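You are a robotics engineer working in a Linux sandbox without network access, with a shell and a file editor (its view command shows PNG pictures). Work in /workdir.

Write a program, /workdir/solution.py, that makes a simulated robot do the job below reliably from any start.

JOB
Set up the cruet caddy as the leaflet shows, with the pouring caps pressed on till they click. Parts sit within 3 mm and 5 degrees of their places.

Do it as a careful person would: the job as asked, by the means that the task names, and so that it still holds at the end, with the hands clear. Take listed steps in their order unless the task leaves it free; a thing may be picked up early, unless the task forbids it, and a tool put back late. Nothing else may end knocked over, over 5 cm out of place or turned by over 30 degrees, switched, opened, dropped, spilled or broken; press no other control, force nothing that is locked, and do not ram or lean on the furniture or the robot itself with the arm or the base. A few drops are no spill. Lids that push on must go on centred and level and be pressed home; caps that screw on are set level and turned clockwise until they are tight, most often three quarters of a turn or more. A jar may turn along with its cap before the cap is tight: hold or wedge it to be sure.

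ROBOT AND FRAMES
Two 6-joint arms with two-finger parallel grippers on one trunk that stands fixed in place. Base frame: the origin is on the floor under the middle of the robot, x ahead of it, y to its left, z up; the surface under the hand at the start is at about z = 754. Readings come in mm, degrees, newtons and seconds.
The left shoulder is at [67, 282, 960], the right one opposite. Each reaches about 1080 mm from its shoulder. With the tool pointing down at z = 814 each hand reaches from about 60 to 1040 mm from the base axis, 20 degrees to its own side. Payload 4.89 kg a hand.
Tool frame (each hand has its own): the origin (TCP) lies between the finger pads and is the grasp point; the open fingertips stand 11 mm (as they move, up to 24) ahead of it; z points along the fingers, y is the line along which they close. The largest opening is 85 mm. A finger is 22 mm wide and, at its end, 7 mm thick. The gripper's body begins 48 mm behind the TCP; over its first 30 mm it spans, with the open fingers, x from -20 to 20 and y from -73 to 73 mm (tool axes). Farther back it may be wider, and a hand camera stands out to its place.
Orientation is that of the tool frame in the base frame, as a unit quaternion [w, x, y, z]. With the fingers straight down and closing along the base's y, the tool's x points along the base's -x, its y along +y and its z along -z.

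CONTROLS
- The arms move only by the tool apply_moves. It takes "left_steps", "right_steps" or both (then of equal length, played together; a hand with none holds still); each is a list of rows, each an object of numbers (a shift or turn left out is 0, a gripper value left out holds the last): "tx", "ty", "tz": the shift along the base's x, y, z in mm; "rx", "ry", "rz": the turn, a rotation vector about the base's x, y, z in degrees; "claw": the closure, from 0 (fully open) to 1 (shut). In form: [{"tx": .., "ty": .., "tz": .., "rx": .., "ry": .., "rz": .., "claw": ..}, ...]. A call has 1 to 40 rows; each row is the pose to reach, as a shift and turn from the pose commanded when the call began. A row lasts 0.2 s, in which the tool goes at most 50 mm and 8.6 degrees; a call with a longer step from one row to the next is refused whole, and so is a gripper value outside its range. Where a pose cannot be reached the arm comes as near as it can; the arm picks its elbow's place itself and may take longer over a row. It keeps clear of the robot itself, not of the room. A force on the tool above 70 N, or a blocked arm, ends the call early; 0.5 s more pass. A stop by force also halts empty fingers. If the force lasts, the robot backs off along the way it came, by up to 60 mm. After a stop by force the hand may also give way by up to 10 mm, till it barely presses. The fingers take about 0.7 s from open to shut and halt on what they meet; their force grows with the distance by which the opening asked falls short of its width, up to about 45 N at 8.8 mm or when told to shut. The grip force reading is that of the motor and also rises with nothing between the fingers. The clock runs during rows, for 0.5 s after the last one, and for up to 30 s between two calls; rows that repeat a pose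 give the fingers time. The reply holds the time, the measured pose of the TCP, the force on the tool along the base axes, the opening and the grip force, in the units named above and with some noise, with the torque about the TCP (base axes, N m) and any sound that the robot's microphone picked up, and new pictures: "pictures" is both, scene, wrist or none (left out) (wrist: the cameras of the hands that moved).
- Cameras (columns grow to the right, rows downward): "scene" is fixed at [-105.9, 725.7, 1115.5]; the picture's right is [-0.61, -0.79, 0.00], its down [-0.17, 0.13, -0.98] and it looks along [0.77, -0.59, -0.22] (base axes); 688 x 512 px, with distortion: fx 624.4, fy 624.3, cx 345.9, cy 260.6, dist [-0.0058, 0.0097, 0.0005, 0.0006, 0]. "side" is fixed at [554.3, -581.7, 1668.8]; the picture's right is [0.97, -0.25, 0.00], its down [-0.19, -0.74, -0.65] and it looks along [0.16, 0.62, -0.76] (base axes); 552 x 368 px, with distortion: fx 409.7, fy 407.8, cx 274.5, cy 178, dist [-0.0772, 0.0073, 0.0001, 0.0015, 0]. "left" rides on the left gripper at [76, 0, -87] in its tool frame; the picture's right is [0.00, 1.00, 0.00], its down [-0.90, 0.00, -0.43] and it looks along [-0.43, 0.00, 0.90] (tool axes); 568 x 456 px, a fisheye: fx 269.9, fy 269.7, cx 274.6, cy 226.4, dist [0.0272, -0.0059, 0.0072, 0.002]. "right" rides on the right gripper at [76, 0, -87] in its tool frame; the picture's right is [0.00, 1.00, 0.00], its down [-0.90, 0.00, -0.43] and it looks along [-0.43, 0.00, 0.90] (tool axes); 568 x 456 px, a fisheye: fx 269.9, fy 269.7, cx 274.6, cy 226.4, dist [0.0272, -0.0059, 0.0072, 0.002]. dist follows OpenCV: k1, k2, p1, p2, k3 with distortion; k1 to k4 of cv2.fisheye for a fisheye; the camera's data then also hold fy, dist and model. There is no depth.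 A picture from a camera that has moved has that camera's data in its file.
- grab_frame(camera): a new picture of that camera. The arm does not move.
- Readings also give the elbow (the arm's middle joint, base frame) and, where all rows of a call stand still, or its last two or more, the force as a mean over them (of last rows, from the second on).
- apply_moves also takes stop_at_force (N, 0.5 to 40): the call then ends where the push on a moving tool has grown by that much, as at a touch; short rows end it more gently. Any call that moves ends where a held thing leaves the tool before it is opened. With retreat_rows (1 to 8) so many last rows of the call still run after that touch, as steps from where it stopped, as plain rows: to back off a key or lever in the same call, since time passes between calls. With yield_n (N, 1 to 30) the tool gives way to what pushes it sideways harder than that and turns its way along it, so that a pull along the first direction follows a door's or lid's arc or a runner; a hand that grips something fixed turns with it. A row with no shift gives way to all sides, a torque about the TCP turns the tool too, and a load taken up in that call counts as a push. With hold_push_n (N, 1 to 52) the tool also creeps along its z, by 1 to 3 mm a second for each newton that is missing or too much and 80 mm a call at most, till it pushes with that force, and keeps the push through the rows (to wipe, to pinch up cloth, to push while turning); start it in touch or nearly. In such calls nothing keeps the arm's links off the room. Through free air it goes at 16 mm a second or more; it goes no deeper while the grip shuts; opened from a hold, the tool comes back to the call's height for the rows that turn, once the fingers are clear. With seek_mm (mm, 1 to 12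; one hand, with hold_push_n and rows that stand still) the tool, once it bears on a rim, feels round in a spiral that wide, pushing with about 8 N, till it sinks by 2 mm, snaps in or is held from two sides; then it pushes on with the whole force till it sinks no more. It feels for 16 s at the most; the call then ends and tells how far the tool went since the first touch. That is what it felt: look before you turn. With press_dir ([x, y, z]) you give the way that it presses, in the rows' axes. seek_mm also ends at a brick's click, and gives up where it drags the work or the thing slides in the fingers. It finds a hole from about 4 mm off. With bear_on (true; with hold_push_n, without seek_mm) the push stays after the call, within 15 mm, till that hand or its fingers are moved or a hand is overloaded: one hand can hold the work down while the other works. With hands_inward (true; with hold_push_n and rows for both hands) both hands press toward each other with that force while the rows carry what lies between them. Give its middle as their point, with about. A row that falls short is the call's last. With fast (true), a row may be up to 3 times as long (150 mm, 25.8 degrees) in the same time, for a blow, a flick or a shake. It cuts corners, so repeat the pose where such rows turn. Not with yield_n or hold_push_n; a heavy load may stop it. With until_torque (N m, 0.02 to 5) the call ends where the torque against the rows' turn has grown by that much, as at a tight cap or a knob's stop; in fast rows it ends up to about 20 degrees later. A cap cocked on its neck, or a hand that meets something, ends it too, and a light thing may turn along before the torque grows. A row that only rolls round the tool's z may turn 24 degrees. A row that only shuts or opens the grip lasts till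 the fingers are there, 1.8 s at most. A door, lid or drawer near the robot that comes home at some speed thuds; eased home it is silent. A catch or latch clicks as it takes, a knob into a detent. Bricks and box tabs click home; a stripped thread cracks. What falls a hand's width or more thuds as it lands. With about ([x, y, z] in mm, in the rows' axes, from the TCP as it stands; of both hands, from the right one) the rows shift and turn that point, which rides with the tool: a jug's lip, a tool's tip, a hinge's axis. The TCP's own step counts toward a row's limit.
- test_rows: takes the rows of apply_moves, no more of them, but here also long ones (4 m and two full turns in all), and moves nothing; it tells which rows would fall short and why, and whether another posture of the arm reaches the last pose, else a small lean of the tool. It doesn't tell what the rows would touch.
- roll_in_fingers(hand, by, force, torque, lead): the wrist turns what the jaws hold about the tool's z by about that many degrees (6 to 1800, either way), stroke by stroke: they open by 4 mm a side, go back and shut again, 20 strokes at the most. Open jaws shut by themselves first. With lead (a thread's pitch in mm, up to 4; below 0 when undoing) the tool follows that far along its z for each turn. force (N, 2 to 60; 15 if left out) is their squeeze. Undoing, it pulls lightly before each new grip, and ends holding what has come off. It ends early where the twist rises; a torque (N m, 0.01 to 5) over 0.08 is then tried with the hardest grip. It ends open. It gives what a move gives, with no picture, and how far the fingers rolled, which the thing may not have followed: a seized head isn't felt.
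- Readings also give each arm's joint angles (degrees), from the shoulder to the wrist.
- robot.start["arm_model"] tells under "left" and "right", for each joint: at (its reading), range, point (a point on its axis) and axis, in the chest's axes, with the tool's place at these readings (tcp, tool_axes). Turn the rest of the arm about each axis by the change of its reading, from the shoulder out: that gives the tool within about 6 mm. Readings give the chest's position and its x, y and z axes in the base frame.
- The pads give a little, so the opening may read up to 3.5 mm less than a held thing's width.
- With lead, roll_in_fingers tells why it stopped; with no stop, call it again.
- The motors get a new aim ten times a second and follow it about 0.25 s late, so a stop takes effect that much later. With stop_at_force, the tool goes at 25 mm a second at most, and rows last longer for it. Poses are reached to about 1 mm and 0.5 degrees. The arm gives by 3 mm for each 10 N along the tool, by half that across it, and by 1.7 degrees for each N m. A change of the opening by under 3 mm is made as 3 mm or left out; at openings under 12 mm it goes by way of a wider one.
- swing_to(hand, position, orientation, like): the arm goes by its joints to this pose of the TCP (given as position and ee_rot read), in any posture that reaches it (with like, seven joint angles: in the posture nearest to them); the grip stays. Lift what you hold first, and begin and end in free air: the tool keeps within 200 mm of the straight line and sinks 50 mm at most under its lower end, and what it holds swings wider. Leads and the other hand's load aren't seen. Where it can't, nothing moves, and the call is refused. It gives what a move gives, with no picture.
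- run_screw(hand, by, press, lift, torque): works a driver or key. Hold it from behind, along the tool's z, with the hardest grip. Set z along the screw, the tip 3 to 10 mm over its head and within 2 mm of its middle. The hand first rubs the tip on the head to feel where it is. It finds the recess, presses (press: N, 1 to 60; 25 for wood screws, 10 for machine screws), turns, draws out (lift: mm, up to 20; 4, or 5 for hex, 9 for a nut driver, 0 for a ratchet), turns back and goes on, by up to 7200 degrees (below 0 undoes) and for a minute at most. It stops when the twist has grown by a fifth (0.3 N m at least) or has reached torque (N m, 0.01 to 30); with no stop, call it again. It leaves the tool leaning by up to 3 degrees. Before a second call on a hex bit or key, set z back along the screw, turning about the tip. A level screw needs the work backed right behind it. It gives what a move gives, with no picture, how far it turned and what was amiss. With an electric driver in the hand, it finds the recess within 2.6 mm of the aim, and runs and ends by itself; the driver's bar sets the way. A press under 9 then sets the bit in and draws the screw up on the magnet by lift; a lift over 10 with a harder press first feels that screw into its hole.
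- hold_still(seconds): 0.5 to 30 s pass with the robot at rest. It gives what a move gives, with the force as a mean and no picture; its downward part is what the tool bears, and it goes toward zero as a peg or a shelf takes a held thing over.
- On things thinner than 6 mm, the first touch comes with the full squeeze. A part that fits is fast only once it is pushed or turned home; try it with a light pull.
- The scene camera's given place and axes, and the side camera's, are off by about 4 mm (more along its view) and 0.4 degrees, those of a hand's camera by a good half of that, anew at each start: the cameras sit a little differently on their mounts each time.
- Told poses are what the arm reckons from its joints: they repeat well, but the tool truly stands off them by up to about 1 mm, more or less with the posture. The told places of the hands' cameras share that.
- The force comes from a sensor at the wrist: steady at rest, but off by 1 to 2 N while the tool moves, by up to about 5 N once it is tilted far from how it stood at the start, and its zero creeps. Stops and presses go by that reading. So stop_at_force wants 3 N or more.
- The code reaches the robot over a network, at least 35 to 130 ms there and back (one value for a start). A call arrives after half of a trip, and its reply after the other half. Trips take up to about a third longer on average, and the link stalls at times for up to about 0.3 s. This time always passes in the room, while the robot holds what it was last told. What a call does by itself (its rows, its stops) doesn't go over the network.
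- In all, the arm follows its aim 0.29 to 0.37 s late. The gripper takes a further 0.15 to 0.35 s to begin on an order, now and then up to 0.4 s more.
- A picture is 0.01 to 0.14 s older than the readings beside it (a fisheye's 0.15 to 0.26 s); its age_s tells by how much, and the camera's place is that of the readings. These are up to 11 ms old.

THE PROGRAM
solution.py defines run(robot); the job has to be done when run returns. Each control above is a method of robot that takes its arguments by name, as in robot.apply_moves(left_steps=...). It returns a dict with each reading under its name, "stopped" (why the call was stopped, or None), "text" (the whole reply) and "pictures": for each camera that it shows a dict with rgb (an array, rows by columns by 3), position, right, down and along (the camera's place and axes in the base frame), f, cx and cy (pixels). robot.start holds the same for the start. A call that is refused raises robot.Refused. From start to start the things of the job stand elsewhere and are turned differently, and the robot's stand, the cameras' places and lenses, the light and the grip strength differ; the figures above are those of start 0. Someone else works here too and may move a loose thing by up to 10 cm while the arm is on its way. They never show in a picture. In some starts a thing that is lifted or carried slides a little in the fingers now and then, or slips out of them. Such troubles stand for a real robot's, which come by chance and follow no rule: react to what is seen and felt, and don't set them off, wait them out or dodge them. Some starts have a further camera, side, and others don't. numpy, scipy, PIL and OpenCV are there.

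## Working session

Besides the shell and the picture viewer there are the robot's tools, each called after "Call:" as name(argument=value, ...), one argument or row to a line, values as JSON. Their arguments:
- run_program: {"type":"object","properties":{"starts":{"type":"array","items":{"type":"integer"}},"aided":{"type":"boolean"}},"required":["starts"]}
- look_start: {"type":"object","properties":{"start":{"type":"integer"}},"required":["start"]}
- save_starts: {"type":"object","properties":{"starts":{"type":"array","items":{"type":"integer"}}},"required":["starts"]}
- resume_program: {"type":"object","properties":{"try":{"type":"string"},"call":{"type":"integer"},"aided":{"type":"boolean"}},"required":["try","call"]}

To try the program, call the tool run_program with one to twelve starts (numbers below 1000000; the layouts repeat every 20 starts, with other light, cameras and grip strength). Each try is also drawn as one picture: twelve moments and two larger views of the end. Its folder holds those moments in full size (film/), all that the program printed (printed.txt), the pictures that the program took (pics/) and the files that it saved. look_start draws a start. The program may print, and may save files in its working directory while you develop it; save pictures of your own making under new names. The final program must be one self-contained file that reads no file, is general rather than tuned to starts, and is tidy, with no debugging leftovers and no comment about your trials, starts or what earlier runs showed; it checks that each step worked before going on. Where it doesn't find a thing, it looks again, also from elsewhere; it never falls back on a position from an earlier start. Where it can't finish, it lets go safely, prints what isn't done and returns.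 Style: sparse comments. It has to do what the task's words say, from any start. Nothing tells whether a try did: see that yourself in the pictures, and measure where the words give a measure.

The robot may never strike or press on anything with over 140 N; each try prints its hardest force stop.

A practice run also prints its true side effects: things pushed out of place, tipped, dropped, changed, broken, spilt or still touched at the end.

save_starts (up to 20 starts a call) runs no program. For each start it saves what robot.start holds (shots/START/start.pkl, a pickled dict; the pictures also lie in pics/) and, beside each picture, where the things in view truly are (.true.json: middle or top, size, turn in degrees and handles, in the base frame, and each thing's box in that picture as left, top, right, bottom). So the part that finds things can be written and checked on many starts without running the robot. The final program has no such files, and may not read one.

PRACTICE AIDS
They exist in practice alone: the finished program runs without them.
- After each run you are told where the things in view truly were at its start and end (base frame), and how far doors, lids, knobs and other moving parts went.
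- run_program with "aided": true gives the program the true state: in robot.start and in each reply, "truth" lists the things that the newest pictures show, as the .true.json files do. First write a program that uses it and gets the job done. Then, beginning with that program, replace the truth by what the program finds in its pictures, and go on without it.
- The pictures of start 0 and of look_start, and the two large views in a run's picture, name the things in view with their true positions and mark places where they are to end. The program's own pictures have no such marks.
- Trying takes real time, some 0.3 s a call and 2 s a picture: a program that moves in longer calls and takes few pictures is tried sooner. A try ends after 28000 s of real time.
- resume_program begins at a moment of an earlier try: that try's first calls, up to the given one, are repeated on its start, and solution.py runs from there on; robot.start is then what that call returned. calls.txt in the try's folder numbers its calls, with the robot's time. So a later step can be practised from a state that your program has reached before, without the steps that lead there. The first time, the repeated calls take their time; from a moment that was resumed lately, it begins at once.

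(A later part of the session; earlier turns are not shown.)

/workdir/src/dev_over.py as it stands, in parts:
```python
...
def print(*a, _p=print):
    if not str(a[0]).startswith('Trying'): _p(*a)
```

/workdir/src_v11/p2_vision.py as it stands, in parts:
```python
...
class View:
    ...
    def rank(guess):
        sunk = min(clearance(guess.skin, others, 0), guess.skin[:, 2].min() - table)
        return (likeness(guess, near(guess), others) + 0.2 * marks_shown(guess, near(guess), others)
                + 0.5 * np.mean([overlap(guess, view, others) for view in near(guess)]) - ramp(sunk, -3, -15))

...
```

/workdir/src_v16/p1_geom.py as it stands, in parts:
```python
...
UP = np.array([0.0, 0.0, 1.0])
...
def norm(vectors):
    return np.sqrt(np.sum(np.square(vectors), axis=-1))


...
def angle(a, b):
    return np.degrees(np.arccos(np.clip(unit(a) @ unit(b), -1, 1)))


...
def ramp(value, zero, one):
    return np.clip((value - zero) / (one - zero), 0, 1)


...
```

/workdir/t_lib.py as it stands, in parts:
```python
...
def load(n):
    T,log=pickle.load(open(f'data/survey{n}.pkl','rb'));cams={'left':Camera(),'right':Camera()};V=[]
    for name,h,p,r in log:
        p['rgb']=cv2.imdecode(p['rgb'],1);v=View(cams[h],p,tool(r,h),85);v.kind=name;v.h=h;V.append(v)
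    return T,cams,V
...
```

```bash
cd /workdir && cat src/p3_arm.py && sed -n 1,330p src/p4_job.py
```

```text
# ---------------------------------------------------------------- arms

DOWN = frame(ry=180)
OPEN = 85.0
FULL_SPAN = 803.0
BALL = unit(np.array([step for step in itertools.product((-1, 0, 1), repeat=3) if any(step)], float))


class Trouble(Exception):
    """A step did not go as it should."""


def between(a, b, part, spin=None):
    """A pose on the way from a to b, turning about the vertical by spin."""
    change = b @ inv(a)
    spin = yaw_of(change) if spin is None else spin
    lean = turn_of(frame(rz=-spin) @ change)
    pose = frame(rz=spin * part) @ frame(0, 0, 0, *(lean * part)) @ a
    pose[:3, 3] = a[:3, 3] + (b[:3, 3] - a[:3, 3]) * part
    return pose


def wide(grasp):
    return min(OPEN, grasp.width + 16)


def loose(grasp):
    return min(OPEN, max(13, grasp.width + 8))


class Arm:
    def __init__(self, robot, name):
        self.robot, self.name, self.side = robot, name, 1 if name == "left" else -1
        self.reply = robot.start
        self.shoulder = np.add(robot.start["chest position"], robot.start["arm_model"][name]["point"][0])
        self.camera = Camera()
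        self.held = None  # a Thing with its pose in the tool frame
        self.sighted = None  # its shape as the hand's camera saw it when it was taken
        self.source = None  # the pose from which it was taken
        self.grasp = None
        self.clicked = False

    @property
    def pose(self):
        w, x, y, z = self.reply[f"{self.name}_ee_rot"]
        return frame(*self.reply[f"{self.name}_position"], *Rotation.from_quat([x, y, z, w]).as_rotvec(degrees=True))

    @property
    def opening(self):
        return self.reply[f"{self.name}_grip_width"]

    @property
    def force(self):
        return np.array(self.reply.get(f"{self.name}_mean force") or self.reply[f"{self.name}_contact_force"])

    @property
    def holds(self):
        width = self.grasp.width
        return self.reply[f"{self.name}_gripper_force"] > 1 and -min(4, width / 2) < self.opening - width < 3

    @property
    def hand(self):
        return Thing("other hand", hand_shape(round(self.opening), 2.5), pose=self.pose)

    def check_load(self):
        if not self.holds:
            raise Trouble(f"the {self.held.name} has slipped out")

    def load(self, tool):
        return [self.held.at(tool @ self.held.pose)] if self.held else []

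    def posture(self, tool):
        """The span from shoulder to wrist, the bearing of the arm and the roll of the last joint."""
        wrist = tool[:3, 3] - 242 * tool[:3, 2] - self.shoulder
        bearing = np.arctan2(wrist[1], wrist[0]) + self.side * np.arcsin(min(1, 134 / norm(wrist[:2])))
        ahead = np.array([np.cos(bearing), np.sin(bearing), 0])
        link = np.cross(tool[:3, 2], np.cross(UP, ahead))
        joint = wrist - 100 * unit(link)
        span = np.hypot(joint @ ahead, joint[2]) if norm(link) > 0.4 else np.inf
        return span, np.degrees(bearing), np.degrees(np.arctan2(-link @ tool[:3, 1], -link @ tool[:3, 0]))

    def reaches(self, tool):
        span, _, roll = self.posture(tool)
        return 210 < span <= FULL_SPAN and abs(roll) < 166

    def within_reach(self, tool):
        inward = unit((self.shoulder - tool[:3, 3]) * (1, 1, 0))
        for _ in range(150):
            if self.posture(tool)[0] <= FULL_SPAN:
                break
            tool = moved(tool, 3 * inward)
        return tool

    def body(self, tool, opening):
        """Points on the hand and the wrist."""
        bearing = np.radians(self.posture(tool)[1])
        aside = np.array([-np.sin(bearing), np.cos(bearing), 0])
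        wrist = tool[:3, 3] - 242 * tool[:3, 2]
        joint = wrist - 100 * unit(np.cross(tool[:3, 2], aside))
        balls = np.array([wrist, joint, joint + 67 * self.side * aside, joint + 134 * self.side * aside])
        return np.vstack([apply(tool, hand_shape(round(opening)).skin), *(balls[:, None] + 65 * BALL)])

    def line(self, start, end, step=44.0, turn=7.6):
        """Poses from start to end, easing in and out, turning the way that the last joint allows."""
        (_, bearing, roll), (_, new_bearing, new_roll) = self.posture(start), self.posture(end)
        spin = yaw_of(end @ inv(start))
        spin += 360 * round((new_roll - roll + new_bearing - bearing - spin) / 360)
        sweep = np.hypot(spin, norm(turn_of(frame(rz=-spin) @ end @ inv(start))))
        count = int(max(norm(end[:3, 3] - start[:3, 3]) / step, sweep / turn)) + 3
        speeds = np.minimum(np.minimum(np.arange(count) + 1, count - np.arange(count)), 3)
        return [between(start, end, part, spin) for part in np.cumsum(speeds) / speeds.sum()]

    def drive(self, poses, opening=None, **options):
        """Runs through the poses; tells whether it got to the end."""
        base = self.pose
        for done in range(0, len(poses), 40):
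            rows = []
            for pose in poses[done:done + 40]:
                values = np.r_[pose[:3, 3] - base[:3, 3], turn_of(pose @ inv(base))]
                rows.append(dict(zip(("tx", "ty", "tz", "rx", "ry", "rz"), values.tolist())))
                if opening is not None:
                    rows[-1]["claw"] = float(np.clip(1 - opening / OPEN, 0, 1))
            try:
                self.reply = self.robot.apply_moves(**{f"{self.name}_steps": rows}, **options)
            except self.robot.Refused as refusal:
                raise Trouble(f"a move was refused: {refusal}") from None
            self.clicked |= any(sound in str(self.reply.get("heard")) for sound in ("snap", "click"))
            if self.reply["stopped"]:
                return False
            base = pose
        return True

    def follow(self, poses, opening=None, **options):
        if not self.drive(poses, opening, **options) or norm(self.pose[:3, 3] - poses[-1][:3, 3]) > 12:
            raise Trouble(f"the {self.name} arm fell short: {self.reply['stopped']}")

    def go(self, end, step=30.0):
        self.follow(self.line(self.pose, end, step))

    def lift(self, by, step=12.0):
        self.go(self.within_reach(raised(self.pose, by)), step)

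    def feel(self, direction, legs, force=6):
        """Moves by legs of (distance, mm a row) until something pushes back; tells whether it did."""
        ways = [0.0]
        for way, step in legs:
            if way > ways[-1]:
                ways += list(np.linspace(ways[-1], way, 2 + int((way - ways[-1]) / step))[1:])
        return not self.drive([moved(self.pose, way * direction) for way in ways[1:]], stop_at_force=force)

    def grip(self, opening):
        self.drive([self.pose] * 4, opening)

    def pinch(self, grasp):
        """Shuts on the grasp no harder than it allows; tells whether the jaws hold something that wide."""
        self.grasp = grasp
        for extra in (0, 0.8, 1.8, 2.8):
            self.grip(grasp.width - grasp.squeeze - extra)
            if self.reply[f"{self.name}_gripper_force"] > 2.5:
                break
            self.grip(wide(grasp))
        return self.holds

    def release(self):
        self.held = None
        self.grip(max(loose(self.grasp), self.opening + 8))
        self.go(self.within_reach(self.pose @ frame(z=-self.grasp.headroom)), 12)

    def look(self):
        self.drive([self.pose], pictures="wrist")
        return View(self.camera, self.reply["pictures"][self.name], self.pose, self.opening, self.load(self.pose))


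# ---------------------------------------------------------------- the leaflet's parts and their grasps

Part = collections.namedtuple("Part", "shape colour host place mouth play")
Pinch = collections.namedtuple("Pinch", "point across width depth squeeze cost", defaults=[10.0, 0.0])
Grasp = collections.namedtuple("Grasp", "tool width squeeze cost headroom")
Plan = collections.namedtuple("Plan", "cost arm grasp start goal")
NO_PLAN = Plan(np.inf, None, None, None, None)
X, Y, Z = (1, 0, 0), (0, 1, 0), (0, 0, 1)

# In the leaflet's order. A place is in the host's frame; the mouth is the height over it at which
# the part enters, and the play is the room that it has there.
PARTS = {
    "long divider": Part(LONG_DIVIDER, "wood", "caddy", frame(0, -9.5, FLOOR), 38, 0.9),
    "short divider": Part(SHORT_DIVIDER, "wood", "caddy", frame(-14, -9.5, FLOOR, rz=90), 38, 0.9),
    "number sign": Part(SIGN, "wood", "caddy", frame(0, 70, FLOOR), 38, 0.9),
    "vinegar cruet": Part(CRUET, "white", "caddy", frame(-48, -43.5, FLOOR), 52, 3),
    "soy cruet": Part(CRUET, "black", "caddy", frame(-48, 24.5, FLOOR), 52, 3),
    "blue cap": Part(CAP, "blue", "vinegar cruet", frame(z=90), 10, 1.3),
    "red cap": Part(CAP, "red", "soy cruet", frame(z=90), 10, 1.3),
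    "chilli pot": Part(POT, "green", "caddy", frame(34, -43.5, FLOOR), 52, 3),
    "wipes carton": Part(CARTON, "orange", "caddy", frame(34, 24.5, FLOOR), 52, 3),
    "pot lid": Part(LID, "green", "chilli pot", frame(z=53), 7, 1.1),
}
PLATES = (LONG_DIVIDER, SHORT_DIVIDER, SIGN)
PAD = np.array(list(itertools.product(spaced(-11, 11, 1), [0], spaced(-30, 0, 1))))
GENTLE = 2.0
SPARE = 15.0  # the cost of the pinches that are meant for things that have fallen over
MAKESHIFT = 300.0  # and of those that only serve to fish a thing out


def spare_pinches(*xs):
    return [Pinch((x, 0, 26), across, width, depth, cost=SPARE)
            for x in xs for across, width, depth in ((Y, 6, 12), (Z, 52, 2.5), (Z, 52, 9))]


PINCHES = {
    LONG_DIVIDER: [Pinch((3, 0, 35), Y, 6, 17), *spare_pinches(-69, -44, 12, 44, 69)],
    SHORT_DIVIDER: [Pinch((18, 0, 35), Y, 6, 17), *spare_pinches(-56, -28, 28, 56)],
    SIGN: [Pinch((0, 0, 120), Y, 8, 21), Pinch((34, 0, 25), Y, 8, 16, cost=SPARE), Pinch((34, 0, 70), Y, 8, 16, cost=SPARE)],
    CRUET: [Pinch((0, 0, 60), Y, 49, 6), Pinch((0, 0, 25), Y, 49, 12, cost=SPARE)],
    CAP: [Pinch((0, 0, 10), Y, 34, 7.5), Pinch((0, 0, 8), Y, 34, 11, cost=SPARE),
          Pinch((0, 0, 22), Y, 8, 2, cost=MAKESHIFT)],
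    POT: [Pinch((0, 24.3, 50), Y, 4, 9), Pinch((37.3, 0, 50), X, 4, 9), Pinch((0, 0, 57), X, 78, 3, cost=40),
          Pinch((0, 0, 20), Y, 52, 10, cost=SPARE), Pinch((0, 0, 20), X, 78, 10, cost=40)],
    CARTON: [Pinch((0, 0, 69), X, 80, 6, GENTLE), Pinch((0, 0, 60), Y, 50, 10, GENTLE),
             Pinch((0, 0, 25), X, 80, 6, GENTLE, SPARE), Pinch((0, 0, 25), Y, 50, 6, GENTLE, SPARE)],
    LID: [*(Pinch((0, 0, 22), tuple(frame(rz=yaw)[:3, 0]), 21, 7) for yaw in range(0, 180, 30)),
          Pinch((0, 0, 9), Y, 52, 8, cost=SPARE), Pinch((0, 0, 9), X, 78, 8, cost=40)],
}


def symmetries(shape):
    step = 15 if shape.round else 360 if shape is LONG_DIVIDER else 180
    return [frame(rz=yaw) for yaw in range(0, 360, step)]


@functools.lru_cache(None)
def grasps(shape):
    """The ways to hold a shape: the tool's pose in its frame, and how far back the fingers are clear of it."""
    found = []
    for pinch, swing, flip in itertools.product(PINCHES[shape], range(0, 360, 15), (1, -1)):
        across = flip * np.array(pinch.across, float)
        along = frame(0, 0, 0, *(across * swing))[:3, :3] @ (np.array(X) if across[2] else -UP)
        corner = 11 * min(abs(np.sin(np.radians(swing))), abs(np.cos(np.radians(swing))))
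        tool = np.eye(4)
        tool[:3] = np.c_[np.cross(across, along), across, along,
                         pinch.point + along * (pinch.depth - corner - fingertip(pinch.width))]
        skin = apply(inv(tool), shape.skin)
        headroom = fingertip(pinch.width) - skin[np.abs(skin[:, 0]) < 25, 2].min() + 12
        grasp = Grasp(tool, pinch.width, pinch.squeeze, pinch.cost, headroom)
        pad = apply(tool, PAD + (0, -50, fingertip(pinch.width)))
        contact = shape.hides(pad, apply(tool, np.array([0, 1e5, 0]))).sum()
        gap = shape.distance(apply(tool, hand_shape(round(loose(grasp))).skin)).min()
        if swing == 0 if pinch.cost == MAKESHIFT else contact > 90 and gap > 2:
            found.append(grasp)
    return found


def grasps_for(thing, mouth, lean):
    """The grasps that can put the thing at its pose with the hand leaning by less than so much."""
    return [grasp for grasp in grasps(thing.shape)
            if angle((thing.pose @ grasp.tool)[:3, 2], -UP) < lean and not (mouth and grasp.cost == MAKESHIFT)]


def gap_between(giving, taking, twin):
    """How near two hands come to each other while one takes a thing from the other."""
    gap, theirs = 12, twin @ taking.tool
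    for ours, widths in ((giving.width, (taking.width, wide(taking))), (loose(giving), (taking.width,))):
        hand = Thing("hand", hand_shape(round(ours)), pose=giving.tool)
        for width, way in itertools.product(widths, (0, 20 * giving.tool[:3, 2], -20 * theirs[:3, 2])):
            gap = clearance(apply(theirs, hand_shape(round(width)).skin) + way, [hand], gap)
            if gap < 3:
                return 0
    return gap


def nearest_twin(shape, goal, pose):
    """Of the poses in which the shape looks as at the goal, the one turned least from this pose."""
    yaw = yaw_of(inv(goal) @ pose)
    step = 360 / len(symmetries(shape))
    return goal @ frame(rz=yaw if shape.round else step * round(yaw / step))


def is_at(thing, goal, beside, turned):
    goal = nearest_twin(thing.shape, goal, thing.pose)
    off = thing.centre - thing.at(goal).centre
    return norm(off[:2]) < beside and abs(off[2]) < 4 and norm(turn_of(inv(goal) @ thing.pose)) < turned


# ---------------------------------------------------------------- the job

WORK_AREA = ((330, 1150), (-620, 620))
SURVEY = {"left": [(480, 140, -25, 0), (740, 150, -15, 8), (740, 420, -10, 5), (500, 420, 15, 0)],
          "right": [(480, -100, 25, 0), (780, -90, 20, 8), (800, -340, 0, 8), (480, -370, -15, 0)]}
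SURVEY_HEIGHT = 335
PARKING = {"left": (400, 500), "right": (400, -500)}
MIDDLE = (550, 0)
ANY_HEIGHT = (20, 20, 20, 0.02, 0.02, 20)
CLOSE_UP = (20, 20, 1, 0.02, 0.02, 20)
SEATED = (5, 5, 0.02, 0.01, 0.01, 5)
ASKEW = (5, 5, 3, 0.5, 0.5, 0.5)
IN_HAND = (0.25,) * 6
SURE, POSSIBLE = 0.55, 0.3
SPIRAL = np.array(sorted(itertools.product(range(-2, 3), repeat=2), key=lambda step: np.hypot(*step))[:21], float)
MOST_LEAN = 72
TRIES = 10


class Job:
    def __init__(self, robot):
        self.arms = [Arm(robot, "right"), Arm(robot, "left")]
        self.table = 754.0  # as the task gives it, until the cameras have measured it
        self.things = {name: Thing(name, part.shape, part.colour) for name, part in PARTS.items()}
        self.lost = set(PARTS)
        self.just_found = set()
        self.handled = set()
        self.placed = set()
        self.tries = collections.Counter()
        self.misses = []  # poses of the tool at which a grasp has failed

    # -------- what stands where

    def others(self, *names):
        away = {*names, *self.lost, *(arm.held.name for arm in self.arms if arm.held)}
        return [thing for name, thing in self.things.items() if name not in away]

    def goal(self, name):
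        return self.things[PARTS[name].host].pose @ PARTS[name].place

    def seated(self, name, beside=9.0, turned=12.0):
        known = name not in self.lost and self.things[PARTS[name].host].pose is not None
        return known and is_at(self.things[name], self.goal(name), beside, turned)

    def done(self, name):
        return name in self.placed and self.seated(name, 2.6, 4.0)

    def riders(self, host):
        return [thing.name for thing in self.others()
                if thing.name in PARTS and PARTS[thing.name].host == host and self.seated(thing.name)]

    def stack(self, name):
        return [name] + [above for rider in self.riders(name) for above in self.stack(rider)]

    def note(self, thing):
        """Keeps a thing's new pose, and moves what it bears along."""
        for rider in map(self.things.get, self.riders(thing.name)):
            self.note(rider.at(thing.pose @ inv(self.things[thing.name].pose) @ rider.pose))
        self.things[thing.name] = thing
        self.lost.discard(thing.name)

    def lose(self, name):
        self.lost.add(name)
        return Trouble(f"the {name} is not where it was")

    def room(self, points, things, enough=25.0):
        return min(clearance(points, things, enough), points[:, 2].min() - self.table + 6)

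    # -------- moving about

    def other(self, arm):
        return self.arms[arm is self.arms[0]]

    def park(self, arm):
        parking = frame(*PARKING[arm.name], self.table + SURVEY_HEIGHT) @ DOWN
        if norm(arm.pose[:3, 3] - parking[:3, 3]) > 30:
            self.travel(arm, parking)

    def sweep(self, arm, tool, opening):
        return np.vstack([arm.body(tool, opening)] + [thing.skin for thing in arm.load(tool)])

    def travel(self, arm, end):
        """Up, across and down, over all that stands on the table."""
        start, things = arm.pose, self.others()
        step, opening = (30, arm.opening) if arm.held else (44, OPEN)
        lowest = [self.sweep(arm, pose, opening)[:, 2].min() - self.table for pose in (start, end)]
        ways = []
        for height in range(135, 340, 25):
            up, over = (arm.within_reach(raised(pose, max(0, height - low))) for pose, low in zip((start, end), lowest))
            across = arm.line(up, over, step)
            ways.append((min(self.room(self.sweep(arm, pose, opening), things) for pose in across), up, across))
            if ways[-1][0] >= 24:
                break
        _, up, across = max(ways, key=lambda way: way[0])
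        if norm(across[-1][:3, 3] - end[:3, 3]) > 1:
            across += arm.line(across[-1], end, step)
        if norm(up[:3, 3] - start[:3, 3]) > 1:
            arm.go(up, step)
        arm.follow(across, None if arm.held else OPEN)

    def viewpoint(self, arm, target, yaw, lean, distance):
        """A clear pose from which the hand's camera looks at the target."""
        bearing = np.degrees(np.arctan2(*(target - arm.shoulder)[1::-1]))
        tool = frame(*target, rz=bearing + yaw) @ frame(ry=-lean) @ DOWN
        for distance in np.arange(distance, 520, 20):
            pose = arm.within_reach(tool @ frame(0.2 * distance - 76, 0, 87 - 0.98 * distance))
            if self.room(self.sweep(arm, pose, OPEN), self.others()) >= 20:
                break
        return pose

    def look_at(self, arm, target, sides):
        """Pictures of the target from sides given as (yaw, lean, distance)."""
        self.park(self.other(arm))
        views = []
        for side in sides[::1 if arm.posture(arm.pose)[2] < 0 else -1]:
            self.travel(arm, self.viewpoint(arm, target, *side))
            views.append(arm.look())
        return views

    def survey(self, aside=0):
        views = []
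        for arm in self.arms:
            self.park(self.other(arm))
            for x, y, yaw, lean in SURVEY[arm.name]:
                spot = frame(x - 40 * aside, y + 45 * aside * arm.side, self.table + SURVEY_HEIGHT,
                             rz=yaw + 35 * aside * arm.side)
                self.travel(arm, arm.within_reach(spot @ frame(ry=-lean) @ DOWN))
                views.append(arm.look())
        return views

    # -------- finding

    def get_to_know_the_table(self):
        for arm in self.arms:
            arm.lift(self.table + SURVEY_HEIGHT - arm.pose[2, 3], 30)
        views, caddy = [], Thing("caddy", CADDY, "wood")
        for aside in (0, 1, -1):
            views += self.survey(aside)
            for arm in self.arms:
                calibrate(arm.camera, views)
            score, found = search(caddy, frame(z=self.table), views, WORK_AREA, [], ANY_HEIGHT)
            LOG('caddy', score, found and found.pose)
            if score > 0.7:
                break
        if score < POSSIBLE:
            raise Trouble("the caddy is nowhere to be seen")
        self.table = found.pose[2, 3]
        self.things["caddy"] = caddy = found
        _, leaflet = search(Thing("leaflet", LEAFLET, "white"), raised(LEAFLET_LEAN, self.table), views,
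                            WORK_AREA, [caddy], CLOSE_UP)
        if leaflet:
            self.note(leaflet)
            self.note(Thing("easel", EASEL, pose=leaflet.pose @ inv(LEAFLET_LEAN)))
        heights = []
        for arm in self.arms[::-1]:
            close = self.look_at(arm, caddy.centre, [(-80, 0, 270), (0, 30, 310), (80, 0, 270)])
            caddy, = calibrate(arm.camera, views + close, [caddy])
            heights.append(caddy.pose[2, 3])
            LOG('calib', arm.name, arm.camera.fix, arm.camera.zoom, caddy.pose, likeness(caddy, close))
        self.table = np.mean(heights)
        self.note(caddy)
        for name in sorted(PARTS, key=lambda name: -PARTS[name].shape.radius):
            score, found = self.standing(name, views, WORK_AREA)
            if score >= POSSIBLE:
                self.note_found(found)
        self.just_found.clear()

    def note_found(self, thing):
        self.note(thing)
        self.just_found.add(thing.name)
        rest = f"rest of the {thing.name}"
        if thing.shape in PLATES and thing.name not in self.handled and not self.seated(thing.name):
            self.note(Thing(rest, rest_shape(thing.shape), "black", thing.pose))

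    def standing(self, name, views, area):
        """The likeness and the pose of what is most like the thing standing in the area."""
        thing, others = self.things[name], self.others(*self.stack(name))
        if thing.shape in PLATES:
            others = [other for other in others if not other.name.startswith("rest")]
        score, found = search(thing, frame(z=self.table + REST_FLOOR * (thing.shape in PLATES)), views, area, others)
        LOG('standing', name, score, found and found.pose)
        return score, found

    def anyhow(self, name, views, area):
        """The same for the thing in any pose."""
        score, found = self.standing(name, views, area)
        if name in PARTS:
            hints = [found.pose] if found else []
            hints += [self.goal(name)] if PARTS[name].host not in self.lost else []
            score, found = search_fallen(self.things[name], views, area, self.table, self.others(*self.stack(name)), hints)
            LOG('anyhow', name, score, found.centre - self.table * UP, angle(found.pose[:3, 2], UP))
            if angle(found.pose[:3, 2], UP) < 150 / found.shape.radius:
                level = found.at(frame(*found.centre, rz=yaw_of(found.pose)) @ frame(*-found.shape.centre))
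                found = fit(level, views, self.others(name), CLOSE_UP, FINE)
        return score, found

    def look_round(self, name, spot, distance, reach):
        sides = [(-80, 15, distance), (0, 25, distance), (80, 15, distance)]
        views = self.look_at(self.arms[int(spot[1] > 0)], np.r_[spot[:2], self.table + 20], sides)
        for other in self.others(name):
            if other.name in PARTS and not self.seated(other.name) and norm((other.centre - spot)[:2]) < reach + 70:
                self.follow_nudge(other, views)
        return self.anyhow(name, views, [(middle - reach, middle + reach) for middle in spot[:2]])

    def follow_nudge(self, thing, views):
        others = self.others(thing.name)
        seen = fit(thing, views, others, ON_TABLE, (12, *COARSE))
        if likeness(seen, views, others) > max(SURE, likeness(thing, views, others) + 0.2):
            LOG('nudged', thing.name, inv(thing.pose) @ seen.pose)
            self.note(seen)

    def find(self, name):
        """Looks round where the thing was last, then all over the table, and closely at what may be it."""
        for aside in (None, 0, 1):
            if aside is not None:
                _, found = self.anyhow(name, self.survey(aside), WORK_AREA)
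            elif self.things[name].pose is not None:
                _, found = self.look_round(name, self.things[name].centre, 330, 160)
            else:
```

```bash
cd /workdir && sed -n 331,808p src/p4_job.py
```

```text
                continue
            for _ in range(2) if found else ():
                spot = found.centre
                score, found = self.look_round(name, spot, 160 + found.shape.radius, 40)
                if score < SURE:
                    break
                if norm(found.centre - spot) < 80:
                    return self.note_found(found)
        raise Trouble(f"the {name} is nowhere to be seen")

    def track(self, thing, views, slack, enough=SURE):
        """Keeps and returns the thing as the views show it, unless the last one fails to bear it out."""
        others = self.others(thing.name)
        seen = fit(thing, views, others, slack)
        score = likeness(seen, views[-1:], others)
        LOG('track', thing.name, inv(thing.pose) @ seen.pose, score)
        if score < (POSSIBLE if thing.name in self.just_found else enough):
            raise self.lose(thing.name)
        self.note(seen.at(nearest_twin(thing.shape, seen.pose, self.things[thing.name].pose)))
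        return seen

    def track_caddy(self, views):
        caddy = self.things["caddy"]
        self.track(caddy.at(frame(*caddy.pose[:2, 3], self.table, rz=yaw_of(caddy.pose))), views, CLOSE_UP, 0.62)

    def inspect(self, arm, names):
        """Measures from above how the parts sit; a cap or lid also shows where the part under it is."""
        target = np.mean([self.things[name].centre for name in names], axis=0)
        views = self.look_at(arm, np.r_[target[:2], self.table + 60], [(-90, 0, 200), (90, 0, 200)])
        self.track_caddy(views)
        for name in names:
            part = PARTS[name]
            thing = self.track(self.things[name], views, SEATED, POSSIBLE)
            LOG('sits', name, inv(self.things['caddy'].pose) @ thing.pose, inv(nearest_twin(thing.shape, self.goal(name), thing.pose)) @ thing.pose)
            if part.host != "caddy" and self.seated(name):
                host = self.things[part.host]
                self.things[part.host] = host.at(nearest_twin(host.shape, thing.pose @ inv(part.place), host.pose))

    # -------- planning

    def hold_cost(self, arm, thing, grasp, opening, rise):
        tool = thing.pose @ grasp.tool
        lean = angle(tool[:3, 2], -UP)
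        if lean > MOST_LEAN or not all(map(arm.reaches, (tool, raised(tool, rise), tool @ frame(z=-grasp.headroom)))):
            return np.inf
        body, others = arm.body(tool, opening), self.others(thing.name)
        room = min(self.room(body - back * tool[:3, 2], others, 12) for back in (0, 20, 45))
        crowded = norm(body[:, :2] - PARKING[self.other(arm).name]).min() < 125
        if room < -1 or crowded or body[:, 2].min() < self.table - 0.5:
            return np.inf
        elbow_room = self.room(body[body[:, 2] > body[:, 2].min() + 15], others)
        span, _, roll = arm.posture(tool)
        eye = apply(tool, np.array([76.0, 0, -87 - grasp.headroom]))
        blind = np.mean(np.any([other.hides(thing.skin[::9] + rise * UP / 2, eye) for other in others], 0))
        missed = sum(norm((miss - tool)[:3, 3]) < 15 and angle(miss[:3, 2], tool[:3, 2]) < 20 for miss in self.misses)
        return (sum(weight / max(gap, 1) + 20 * max(1 - gap, 0) for weight, gap in ((20, room), (40, elbow_room)))
                + lean / 3 + 10 * ramp(span, 720, FULL_SPAN) + 5 * ramp(abs(roll), 130, 166) + abs(roll) / 90
                + 15 * blind + 20 * missed + grasp.cost)

    def best_twin(self, arm, thing, grasp, opening, rise):
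        """The cost and the pose that suit the grasp best, of all in which the thing looks the same."""
        poses = [thing.pose @ twin for twin in symmetries(thing.shape)]
        costs = [self.hold_cost(arm, thing.at(pose), grasp, opening, rise) for pose in poses]
        return min(costs), poses[np.argmin(costs)]

    def takings(self, thing, wanted):
        """Plans without a goal: the wanted grasps with which an arm can take the thing where it is."""
        for arm, grasp in itertools.product(self.arms, wanted):
            cost, start = self.best_twin(arm, thing, grasp, wide(grasp), 35)
            if cost < np.inf:
                yield Plan(cost, arm, grasp, start, None)

    def with_goal(self, plan, thing, mouth):
        cost, goal = self.best_twin(plan.arm, thing, plan.grasp, loose(plan.grasp), mouth + 45)
        return plan._replace(cost=plan.cost + cost, goal=goal)

    def plan(self, thing, goal, mouth, lean=5):
        """The best arm and grasp to bring the thing to the goal; its cost is infinite if there are none."""
        takings = self.takings(thing, grasps_for(thing.at(goal), mouth, lean))
        return min((self.with_goal(plan, thing.at(goal), mouth) for plan in takings), key=first, default=NO_PLAN)

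    def bare_spots(self, name):
        """Places on the table with room for the thing, first those that both arms reach."""
        spots = sorted(itertools.product(range(440, 830, 40), range(-440, 450, 40)),
                       key=lambda spot: norm(np.subtract(spot, MIDDLE) * (0.5, 1)))
        for room in (110, 80, 60):
            for x, y in spots:
                if clearance(np.array([[x, y, self.table + z] for z in (5, 50)]), self.others(name), room) >= room:
                    yield frame(x, y, self.table)

    def stands(self, name):
        """Places to stand the thing: its rest if it has one, then the table."""
        if f"rest of the {name}" in self.things:
            yield self.things[f"rest of the {name}"].pose
        yield from self.bare_spots(name)

    def relay(self, thing, goal, mouth):
        """The plan to a place on the table from which the thing can be taken anew, with the cost of both legs."""
        plans = [NO_PLAN]
        for spot in itertools.islice(self.stands(thing.name), 0, 30, 3):
            for yaw in [0] if thing.shape.round else range(0, 180, 30):
                there = self.plan(thing, spot @ frame(rz=yaw), 0, lean=50)
                if there.cost < np.inf:
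                    onward = self.plan(thing.at(there.goal), goal, mouth)
                    plans.append(there._replace(cost=there.cost + onward.cost))
            if min(plans, key=first).cost < np.inf:
                break
        return min(plans, key=first)

    def meetings(self, thing, give, take):
        """The two plans joined at poses in the air where both hands lean in and stay clear of each other."""
        for twin in symmetries(thing.shape)[::6 if thing.shape.round else 1]:
            ours, theirs = give.grasp.tool[:3, 2], (twin @ take.grasp.tool)[:3, 2]
            gap = 55 < angle(ours, theirs) < 125 and gap_between(give.grasp, take.grasp, twin)
            for yaw in (0, -30, 30) if gap else ():
                up, left = -unit(ours + theirs), give.arm.side * unit(theirs - ours)
                air = (frame(*MIDDLE, self.table + 220, rz=yaw)
                       @ frame(0, 0, 0, *turn_of(np.array([np.cross(left, up), left, up]))) @ frame(*-thing.shape.centre))
                cost = (give.cost + take.cost + 120 / gap + self.hold_cost(give.arm, thing.at(air), give.grasp, OPEN, 0)
                        + self.hold_cost(take.arm, thing.at(air @ twin), take.grasp, OPEN, 0))
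                if cost < np.inf:
                    yield give._replace(cost=cost, goal=air), take._replace(start=air @ twin)

    def hand_over(self, thing, goal, mouth, lean):
        """Two plans: one hand takes the thing as it lies, the other takes it from that one to the goal."""
        gives = self.takings(thing, grasps(thing.shape))
        takes = [self.with_goal(Plan(0, arm, grasp, None, None), thing.at(goal), mouth)
                 for arm in self.arms for grasp in grasps_for(thing.at(goal), mouth, lean)]
        pairs = sorted(((give.cost + take.cost, give, take) for give in gives for take in takes
                        if give.arm is not take.arm and take.cost < np.inf), key=first)
        routes = (route for _, give, take in pairs for route in self.meetings(thing, give, take))
        return min(itertools.islice(routes, 60), key=lambda route: route[0].cost, default=(NO_PLAN,))

    def routes(self, thing, goal, mouth):
        """Ways to get the thing on, the simplest first. Each is one plan, or two that meet in the air."""
        yield self.plan(thing, goal, mouth),
        if mouth:
            yield self.hand_over(thing, goal, mouth, 5) if thing.shape in PLATES else (self.relay(thing, goal, mouth),)
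            for spot in itertools.islice(self.stands(thing.name), 0, 10, 4):
                yield self.hand_over(thing, spot, 0, 50)

    def plan_shift(self, thing):
        """The plan that carries the thing to a bare place, lying as it does."""
        lying = frame(*-thing.centre[:2], -thing.skin[:, 2].min()) @ thing.pose
        spots = (spot for spot in self.bare_spots(thing.name) if norm(spot[:2, 3] - thing.centre[:2]) > 80)
        return min((self.plan(thing, spot @ frame(rz=yaw) @ lying, 0, MOST_LEAN)
                    for spot in itertools.islice(spots, 0, 10, 4) for yaw in range(0, 360, 90)), key=first)

    def plan_drag(self, thing):
        """The cost, the arm, the tool's pose and its shift that slide the thing into the open."""
        others, skin, drags = self.others(thing.name), thing.skin, []
        top = skin[skin[:, 2] > skin[:, 2].max() - 2]
        axis = np.degrees(np.arctan2(thing.pose[1, 2], thing.pose[0, 2]))
        bearings = axis + np.arange(0, 360, 180 if thing.shape is CRUET else 15)  # sideways, a cruet would roll
        for bearing, way in itertools.product(bearings, (30, 60, 120)):
            shifts = np.outer(np.arange(0, way + 1, 10), frame(rz=bearing)[:3, 0])
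            rooms = [clearance(skin + shift, others, 40) for shift in shifts]
            if min(rooms) > min(rooms[0], 3) - 2:
                drags.append((0.1 * norm((thing.centre + shifts[-1])[:2] - MIDDLE) + 0.05 * way - rooms[-1], shifts))
        for _, shifts in sorted(drags, key=first):
            ahead, options = top[np.argmax(top @ shifts[-1])] - top.mean(0), []
            for arm, lead, yaw, lean in itertools.product(self.arms, (0, 0.7), (0, 90, -90), 20 * SPIRAL[:9]):
                tool = frame(*top.mean(0) + lead * ahead, *lean) @ frame(rz=yaw) @ DOWN @ frame(z=-fingertip(0) - 3)
                if arm.reaches(raised(tool, 40)) and arm.reaches(moved(tool, shifts[-1])):
                    room = min(self.room(arm.body(tool, 0) + shift, others) for shift in shifts)
                    if room > 3:
                        options.append((50 / room + 5 * lead + norm(lean) / 5, arm, tool, shifts[-1]))
            if options:
                return min(options, key=first)
        raise Trouble(f"no hand can take the {thing.name} where it is")

    # -------- handling

    def pick(self, name, plan, slack):
        arm, grasp, thing, views = plan.arm, plan.grasp, self.things[name].at(plan.start), []
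        ready = grasp.tool @ frame(z=-grasp.headroom)
        self.travel(arm, arm.within_reach(thing.pose @ ready @ frame(z=-60)))
        roomy = self.room(arm.body(thing.pose @ ready, OPEN), self.others()) > 8
        for opening in (OPEN if roomy else wide(grasp), wide(grasp)):
            views.append(arm.look())
            thing = self.track(thing, views, slack, 0.5)
            arm.follow([arm.pose] * 3 + arm.line(arm.pose, thing.pose @ ready, 30), opening, stop_at_force=12)
        self.just_found.discard(name)
        start, arm.grasp = arm.pose, grasp
        if arm.feel(start[:3, 2], [(grasp.headroom, 5)]):
            arm.go(start)
            raise self.lose(name)
        holds, view = arm.pinch(grasp), arm.look()
        LOG('grip', arm.opening, arm.reply[arm.name + '_gripper_force'])
        # The jaws centre the thing and turn it flat; the rest stays as it was seen.
        off = inv(view.tool) @ thing.pose @ grasp.tool
        arm.held = thing.at(frame(off[0, 3], 0, off[2, 3], ry=turn_of(off)[1]) @ inv(grasp.tool))
        load, = arm.load(view.tool)
        LOG('held', likeness(load, [view], self.others()))
        if not holds or likeness(load, [view], self.others()) < 0.2:
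            arm.release()
            raise self.lose(name)
        arm.sighted, arm.source = as_sighted(load, view, self.others()), load.pose
        self.handled.add(name)
        self.placed.discard(name)

    def take(self, name, route, rise):
        self.park(self.other(route[0].arm))
        self.misses.append(route[0].start @ route[0].grasp.tool)
        upright = angle(route[0].start[:3, 2], UP) < 1
        self.pick(name, route[0], SEATED if self.seated(name) else CLOSE_UP if upright else ASKEW)
        self.misses.pop()
        route[0].arm.lift(rise)
        if len(route) > 1:
            self.pass_over(name, *route)

    def pass_over(self, name, give, take):
        giver = give.arm
        self.travel(giver, give.goal @ inv(giver.held.pose))
        giver.check_load()
        self.note(giver.hand)
        try:
            self.pick(name, take, IN_HAND)
        finally:
            del self.things[giver.hand.name]
        giver.release()
        giver.go(giver.pose @ frame(z=-40))
        self.park(giver)

    def drag(self, thing):
        """Slides a thing with the fingertips on top of it."""
        self.lost.add(thing.name)
        _, arm, tool, shift = self.plan_drag(thing)
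        LOG('drag', shift)
        self.park(self.other(arm))
        self.travel(arm, arm.within_reach(tool @ frame(z=-100)))
        arm.grip(0)
        arm.go(raised(tool, 10), 15)
        arm.feel(-UP, [(tool[2, 3] - self.table, 1)], 4)
        arm.drive(arm.line(arm.pose, moved(arm.pose, shift), 5), hold_push_n=6, press_dir=[0, 0, -1])
        self.things[thing.name] = thing.at(moved(thing.pose, shift))
        arm.go(arm.within_reach(arm.pose @ frame(z=-100)))

    def make_room(self, thing):
        """Gets a thing that no hand can take to its place into the open, or else what stands close by."""
        near = [other for other in self.others(thing.name)
                if other.name in PARTS and other.shape not in PLATES and not self.seated(other.name)
                and clearance(thing.skin, [other], 40) < 40]
        for other in (thing, *near):
            plan = self.plan_shift(other)
            if plan.cost < np.inf:
                LOG('== shift', other.name, plan.cost)
                self.take(other.name, [plan], 30)
                return self.put_aside(plan.arm, plan.goal)
        return self.drag(thing)

    def follow_slide(self, arm, load, tool, view, slack, least):
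        """Looks how far the load has sunk and swung in the jaws, and keeps that if it is at least so much."""
        others = self.others()
        if view.camera is not arm.camera:
            others.append(arm.hand)
        pivot = frame(*apply(tool, (fingertip(arm.opening) - 10) * UP), rz=np.degrees(np.arctan2(-tool[0, 1], tool[1, 1])))
        fits = {sunk: fit(load.at(raised(load.pose, -sunk)), [view], others, slack, COARSE[1:], pivot)
                for sunk in range(-3, int(arm.grasp.headroom) - 9, 3)}
        scores = {sunk: likeness(seen, [view], others) - 0.05 * bool(sunk) for sunk, seen in fits.items()}
        seen = fits[max(scores, key=scores.get)]
        motion = inv(pivot) @ seen.pose @ inv(load.pose) @ pivot
        along = motion[0, 3] if abs(motion[0, 3]) > 2.5 else 0
        LOG('load', motion, scores[0], max(scores.values()))
        if max(scores.values()) > POSSIBLE and (along or np.hypot(motion[2, 3], 3 * turn_of(motion)[1]) > least):
            if arm.held.shape is not CAP:
                seen = fit(seen, [view], others, (*slack[:4], 1, slack[5]), FINE, pivot)
            motion = inv(pivot) @ seen.pose @ inv(load.pose) @ pivot
            LOG('SLID', motion)
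            slide = frame(along, 0, motion[2, 3], ry=turn_of(motion)[1])
            arm.held = arm.held.at(inv(tool) @ pivot @ slide @ inv(pivot) @ load.pose)

    def watch_load(self, arm):
        view = arm.look()
        arm.check_load()
        if arm.held.shape not in PLATES:
            load = Thing(arm.held.name, arm.sighted, arm.held.colour, view.tool @ arm.held.pose)
            swing = 0.01 if arm.held.shape in (CAP, LID) else 0.3
            self.follow_slide(arm, load, view.tool, view, (0.03, 0.03, 6, 0.01, swing, 0.01), 1.7)
        return view

    def watch_from_aside(self, arm):
        """A plate stands edge on to its own hand's camera, so the other hand looks how it hangs."""
        helper, tool = self.other(arm), arm.pose
        load, = arm.load(tool)
        busy = cKDTree(self.sweep(arm, tool, arm.opening))
        poses = [self.viewpoint(helper, load.centre, -helper.side * yaw, 45, 340) for yaw in range(0, 91, 15)]
        poses = [pose for pose in poses if helper.reaches(pose) and busy.query(helper.body(pose, OPEN))[0].min() > 70]
        LOG('aside', len(poses))
        if poses:
            self.travel(helper, max(poses, key=lambda pose: min(0.6, abs(unit(pose[:3, 3] - load.centre) @ tool[:3, 1]))))
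            self.follow_slide(arm, load, tool, helper.look(), (4, 0.2, 6, 0.01, 3, 0.01), 3.5)
            self.park(helper)

    def set_down(self, arm, goal, mouth, play):
        """Lowers the load to the goal, tapping round for the opening where it lands on an edge."""
        deepest, shifts = np.inf, []
        while True:
            height = (arm.pose @ arm.held.pose - goal)[2, 3]
            touched = arm.feel(-UP, [(11, 0.8), (height - 5, 2), (height + 9, 1)], 4)
            height = (arm.pose @ arm.held.pose - goal)[2, 3]
            LOG('lowered', height, (inv(goal) @ arm.pose @ arm.held.pose))
            arm.check_load()
            if height < (min(0.4 * mouth, 9) or 9):
                return touched
            if height < deepest - 5:
                deepest, shifts = height, list(play * np.diff(SPIRAL, axis=0))
            if not shifts:
                return False
            clear = raised(arm.pose, 3)
            arm.follow([clear, clear, moved(clear, goal[:3, :2] @ shifts.pop(0))])

    def let_go(self, arm, goal):
        thing = arm.held.at(goal)
        arm.release()
        self.note(thing)

    def put_aside(self, arm, goal):
        """Stands the load on the table or, if it is a plate, in its rest."""
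        self.travel(arm, raised(goal, 60) @ inv(arm.held.pose))
        self.watch_load(arm)
        if arm.held.shape in PLATES:
            self.watch_from_aside(arm)
        arm.go(raised(goal, 20) @ inv(arm.held.pose), 15)
        self.set_down(arm, goal, 0, 1)
        self.let_go(arm, goal)

    def hover(self, arm, name, height):
        """Carries the load over its place, following the caddy if that was moved; returns the place in the host."""
        part = PARTS[name]
        for _ in range(3):
            cost, goal = self.best_twin(arm, arm.held.at(self.goal(name)), arm.grasp, loose(arm.grasp), height)
            if cost == np.inf:
                break
            place = inv(self.things[part.host].pose) @ goal
            self.park(self.other(arm))
            self.travel(arm, raised(goal, height) @ inv(arm.held.pose))
            view = self.watch_load(arm)
            try:
                self.track_caddy([view])
                return place
            except Trouble:
                self.find("caddy")
        raise Trouble(f"the {name} cannot be brought over its place")

    def put_in(self, arm, name, place, mouth):
        part = PARTS[name]
        for _ in range(2):
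            if part.shape in PLATES:
                self.watch_from_aside(arm)
            goal = self.things[part.host].pose @ place
            arm.go(raised(goal, mouth + 5) @ inv(arm.held.pose), 15)
            view = self.watch_load(arm)
            self.track_caddy([view])
            goal = self.things[part.host].pose @ place
            arm.go(raised(goal, mouth + 4) @ inv(view.tool @ arm.held.pose) @ arm.pose, 15)
            if self.set_down(arm, goal, mouth, part.play):
                if part.shape is LID:
                    # Centred in the caddy, the lid draws the pot along.
                    shift = (self.goal(part.host) - self.things[part.host].pose)[:3, 3] * (1, 1, 0)
                    arm.go(moved(arm.pose, shift + 0.5 * UP))
                    goal = moved(goal, shift)
                return self.let_go(arm, goal)
            arm.lift(40)
        self.lost.add(part.host)
        raise Trouble(f"the {name} does not go in")

    def press(self, arm, name):
        """Presses on the cap with a fingertip each side of its spout; tells whether it clicked home."""
        arm.grip(14)
        if not arm.feel(-UP, [(arm.grasp.headroom - 5, 2)], 5):
            raise self.lose(name)
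        for _ in range(12):
            home = arm.clicked or arm.force[2] > 50
            if home:
                break
            arm.drive([raised(arm.pose, -3)] * 3)
            LOG('press', arm.pose[2, 3] - self.table, arm.force, arm.clicked)
        arm.drive([raised(arm.pose, up) for up in range(4, 50, 4)])
        return home

    def advance(self, name):
        """Brings a part one move nearer to sitting in its place."""
        for missing in ("caddy", name):
            if missing in self.lost:
                self.find(missing)
        if self.done(name):
            return
        if PARTS[name].shape is POT and self.seated(name):
            name = self.stack(name)[-1]
        part, thing, goal = PARTS[name], self.things[name], self.goal(name)
        mouth = 0 if self.seated(name) else part.mouth
        route = next((route for route in self.routes(thing, goal, mouth) if route[0].cost < np.inf), None)
        LOG('==', name, mouth, [(plan.cost, plan.arm.name, plan.grasp.width, angle((plan.start @ plan.grasp.tool)[:3, 2], -UP), angle((plan.goal @ plan.grasp.tool)[:3, 2], -UP)) for plan in route or ()])
        if route:
            self.take(name, route, 30 if mouth else 4)
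            if is_at(thing.at(route[-1].goal), goal, 1, 1):
                self.seat(name, route[-1], mouth)
            else:
                LOG('relay')
                self.put_aside(route[-1].arm, route[-1].goal)
        elif mouth:
            self.make_room(thing)
        else:
            self.placed.add(name)

    def seat(self, name, plan, mouth):
        """Puts the held part in its place and measures it there; with no mouth it is only set straight."""
        part, arm = PARTS[name], plan.arm
        if mouth:
            place = self.hover(arm, name, mouth + 45)
        else:
            place = inv(self.things[part.host].pose) @ nearest_twin(part.shape, self.goal(name), plan.start)
        arm.clicked = False
        self.put_in(arm, name, place, mouth)
        if part.shape is not CAP or self.press(arm, name):
            self.placed.add(name)
        self.inspect(arm, self.stack(name)[-1:])
        self.just_found.clear()
        if (mouth or self.tries[name] < 4) and part.play > 2 and not self.seated(name, 1.6, 2.5):
            self.placed.discard(name)

    def free_the_hands(self):
        """Notes what has slipped out, and puts down what is still held."""
        for arm in self.arms:
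            if arm.held and not arm.holds:
                self.things[arm.held.name], = arm.load(arm.pose)
                self.lost.add(arm.held.name)
                arm.held = None
        for arm in self.arms:
            if arm.held:
                spots = itertools.islice(self.stands(arm.held.name), 0, 40, 4)
                twins = (self.best_twin(arm, arm.held.at(spot), arm.grasp, loose(arm.grasp), 50) for spot in spots)
                self.park(self.other(arm))
                name = arm.held.name
                self.put_aside(arm, next((pose for cost, pose in twins if cost < np.inf), arm.source))
                self.lost.add(name)

    def check_all(self):
        if "caddy" in self.lost:
            self.find("caddy")
        self.inspect(self.arms[int(self.things["caddy"].centre[1] > 0)], [name for name in PARTS if not self.riders(name)])

    def work(self):
        self.get_to_know_the_table()
        checked = False
        while True:
            name = next((name for name in PARTS if not self.done(name)), None)
            self.tries[name] += 1
            if self.tries[name] > TRIES or checked and not name:
                return
            try:
                checked = False
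                self.free_the_hands()
                if name:
                    self.advance(name)
                else:
                    self.check_all()
                    checked = True
            except Trouble as trouble:
                print(f"Trying again: {trouble}")
                LOG('TROUBLE', trouble)

    def withdraw(self):
        for step in [self.free_the_hands] * 3 + [functools.partial(self.park, arm) for arm in self.arms] * 2:
            with contextlib.suppress(Trouble):
                step()


def run(robot):
    job = Job(robot)
    try:
        job.work()
    except Trouble as trouble:
        print(f"Stopped: {trouble}")
    job.withdraw()
    undone = [name for name in PARTS if not job.done(name)]
    print(f"Not done: {', '.join(undone)}" if undone else "The caddy is set up.")
```

```bash
cd /workdir && cat > t_rank.py <<'EOF'
from t_lib import *
D=pickle.load(open('data/cand.pkl','rb'))
def good(c,e): return norm(c['centre']-e['t']['centre'])<4.5 and abs(angle(c['pose'][:3,2],UP)-e['t']['tilt'])<9
def ev(rank,show=False):
    n=0;ms=[]
    for e in D:
        amax=max(c['amount']*c['L'] for c in e['C'])
        r=np.array([rank(c,e,amax) for c in e['C']]);g=np.array([good(c,e) for c in e['C']])
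        far=np.array([norm(c['centre']-e['t']['centre'])>7 or abs(angle(c['pose'][:3,2],UP)-e['t']['tilt'])>16 for c in e['C']])
        if not g.any():
            if show: print('  none',e['key'],e['name'])
            continue
        m=r[g].max()-r[far].max();ms.append(m);n+=m>0
        if show and m<.06:
            a=e['C'][np.flatnonzero(g)[r[g].argmax()]];b=e['C'][np.flatnonzero(far)[r[far].argmax()]]
            f=lambda c:'L%.2f c%.2f m%.2f s%.0f lo%.0f a%.0f b%.2f'%(c['L'],c['cover'],c['marks'],c['sunk'],c['low']-e['table'],c['amount'],c['bur'])
            print('  ',e['key'],e['name'][:6],'%.2f'%m,f(a),'|',f(b),'tilt %d/%d'%(e['t']['tilt'],angle(b['pose'][:3,2],UP)))
    return n,len(ms),np.mean(np.tanh(np.array(ms)/.08)).round(3)
base=lambda c,e,am,wa=0,wb=0,wl=0,wc=.5,wm=.2:c['L']+wc*c['cover']+wm*c['marks']-.3*ramp(min(c['sunk'],c['low']-e['table']),-3,-15)+wa*c['amount']*c['L']/am-wb*c['bur']
print(ev(base,True))
for wa in (0,.1,.2,.4):
  for wb in (0,1,3): print(wa,wb,ev(lambda c,e,am:base(c,e,am,wa,wb)))
EOF
python3 t_rank.py
```

```text
   012_start81:0 long d 0.01 L0.92 c0.75 m0.00 s-1 lo7 a107 b0.00 | L0.91 c0.75 m0.00 s-1 lo7 a98 b0.00 tilt 0/179
   012_start84:0 long d 0.03 L0.96 c0.73 m0.00 s-1 lo7 a116 b0.00 | L0.94 c0.71 m0.00 s-1 lo7 a109 b0.00 tilt 0/179
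   012_start93:0 long d 0.05 L0.96 c0.77 m0.00 s-0 lo21 a139 b0.00 | L0.92 c0.76 m0.00 s-0 lo22 a132 b0.00 tilt 0/179
   012_start93:1 short  0.04 L0.97 c0.41 m0.00 s0 lo8 a113 b0.00 | L0.91 c0.45 m0.00 s-0 lo22 a127 b0.00 tilt 0/178
  none 012_start99:1 short divider
   017_start124:240 chilli 0.04 L0.86 c0.91 m0.00 s0 lo-1 a296 b0.00 | L0.82 c0.91 m0.00 s0 lo-1 a165 b0.00 tilt 0/179
   017_start128:235 chilli 0.00 L0.90 c0.85 m0.00 s0 lo-1 a301 b0.00 | L0.90 c0.84 m0.00 s0 lo-0 a153 b0.00 tilt 0/179
   017_start128:242 chilli 0.04 L0.86 c0.90 m0.00 s0 lo-1 a367 b0.00 | L0.82 c0.90 m0.00 s0 lo-0 a177 b0.00 tilt 0/179
   018_start136:53 long d 0.05 L0.91 c0.86 m0.00 s-0 lo46 a163 b0.00 | L0.86 c0.87 m0.00 s-0 lo46 a157 b0.00 tilt 0/179
   018_start136:59 long d 0.05 L0.89 c0.81 m0.00 s-0 lo46 a189 b0.00 | L0.84 c0.81 m0.00 s-0 lo46 a179 b0.00 tilt 0/179
   018_start136:440 chilli 0.06 L0.89 c0.82 m0.00 s-0 lo8 a246 b0.00 | L0.84 c0.81 m0.00 s-2 lo8 a129 b0.00 tilt 0/99
  none 019_start140:524 wipes carton
(np.int64(94), 94, np.float64(0.89))
0 0 (np.int64(94), 94, np.float64(0.89))
0 1 (np.int64(94), 94, np.float64(0.89))
0 3 (np.int64(94), 94, np.float64(0.886))
0.1 0 (np.int64(94), 94, np.float64(0.923))
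0.1 1 (np.int64(94), 94, np.float64(0.923))
0.1 3 (np.int64(94), 94, np.float64(0.919))
0.2 0 (np.int64(94), 94, np.float64(0.94))
0.2 1 (np.int64(94), 94, np.float64(0.94))
0.2 3 (np.int64(94), 94, np.float64(0.937))
0.4 0 (np.int64(94), 94, np.float64(0.957))
0.4 1 (np.int64(94), 94, np.float64(0.956))
0.4 3 (np.int64(94), 94, np.float64(0.954))
```

```bash
cd /workdir && cat >> t_rank.py <<'EOF'
print()
for wa in (.05,.1,.15,.2,.3,.4):
  for wc in (.3,.5,.8): print(wa,wc,ev(lambda c,e,am:base(c,e,am,wc=wc)+wa*np.log(c['amount']*c['L']+10)))
print(ev(lambda c,e,am:base(c,e,am)+.2*np.log(c['amount']*c['L']+10),True))
EOF
python3 t_rank.py | sed -n '/^$/,$p'
```

```text
0.05 0.3 (np.int64(94), 94, np.float64(0.91))
0.05 0.5 (np.int64(94), 94, np.float64(0.912))
0.05 0.8 (np.int64(94), 94, np.float64(0.914))
0.1 0.3 (np.int64(94), 94, np.float64(0.925))
0.1 0.5 (np.int64(94), 94, np.float64(0.927))
0.1 0.8 (np.int64(94), 94, np.float64(0.928))
0.15 0.3 (np.int64(94), 94, np.float64(0.935))
0.15 0.5 (np.int64(94), 94, np.float64(0.936))
0.15 0.8 (np.int64(94), 94, np.float64(0.937))
0.2 0.3 (np.int64(94), 94, np.float64(0.941))
0.2 0.5 (np.int64(94), 94, np.float64(0.942))
0.2 0.8 (np.int64(94), 94, np.float64(0.943))
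0.3 0.3 (np.int64(94), 94, np.float64(0.95))
0.3 0.5 (np.int64(94), 94, np.float64(0.95))
0.3 0.8 (np.int64(94), 94, np.float64(0.951))
0.4 0.3 (np.int64(94), 94, np.float64(0.956))
0.4 0.5 (np.int64(94), 94, np.float64(0.956))
0.4 0.8 (np.int64(94), 94, np.float64(0.956))
   012_start81:0 long d 0.03 L0.92 c0.75 m0.00 s-1 lo7 a107 b0.00 | L0.91 c0.75 m0.00 s-1 lo7 a98 b0.00 tilt 0/179
   012_start84:0 long d 0.05 L0.96 c0.73 m0.00 s-1 lo7 a116 b0.00 | L0.94 c0.71 m0.00 s-1 lo7 a109 b0.00 tilt 0/179
   012_start93:1 short  0.04 L0.97 c0.41 m0.00 s-0 lo8 a122 b0.00 | L0.91 c0.45 m0.00 s-0 lo22 a127 b0.00 tilt 0/178
  none 012_start99:1 short divider
  none 019_start140:524 wipes carton
(np.int64(94), 94, np.float64(0.942))
```

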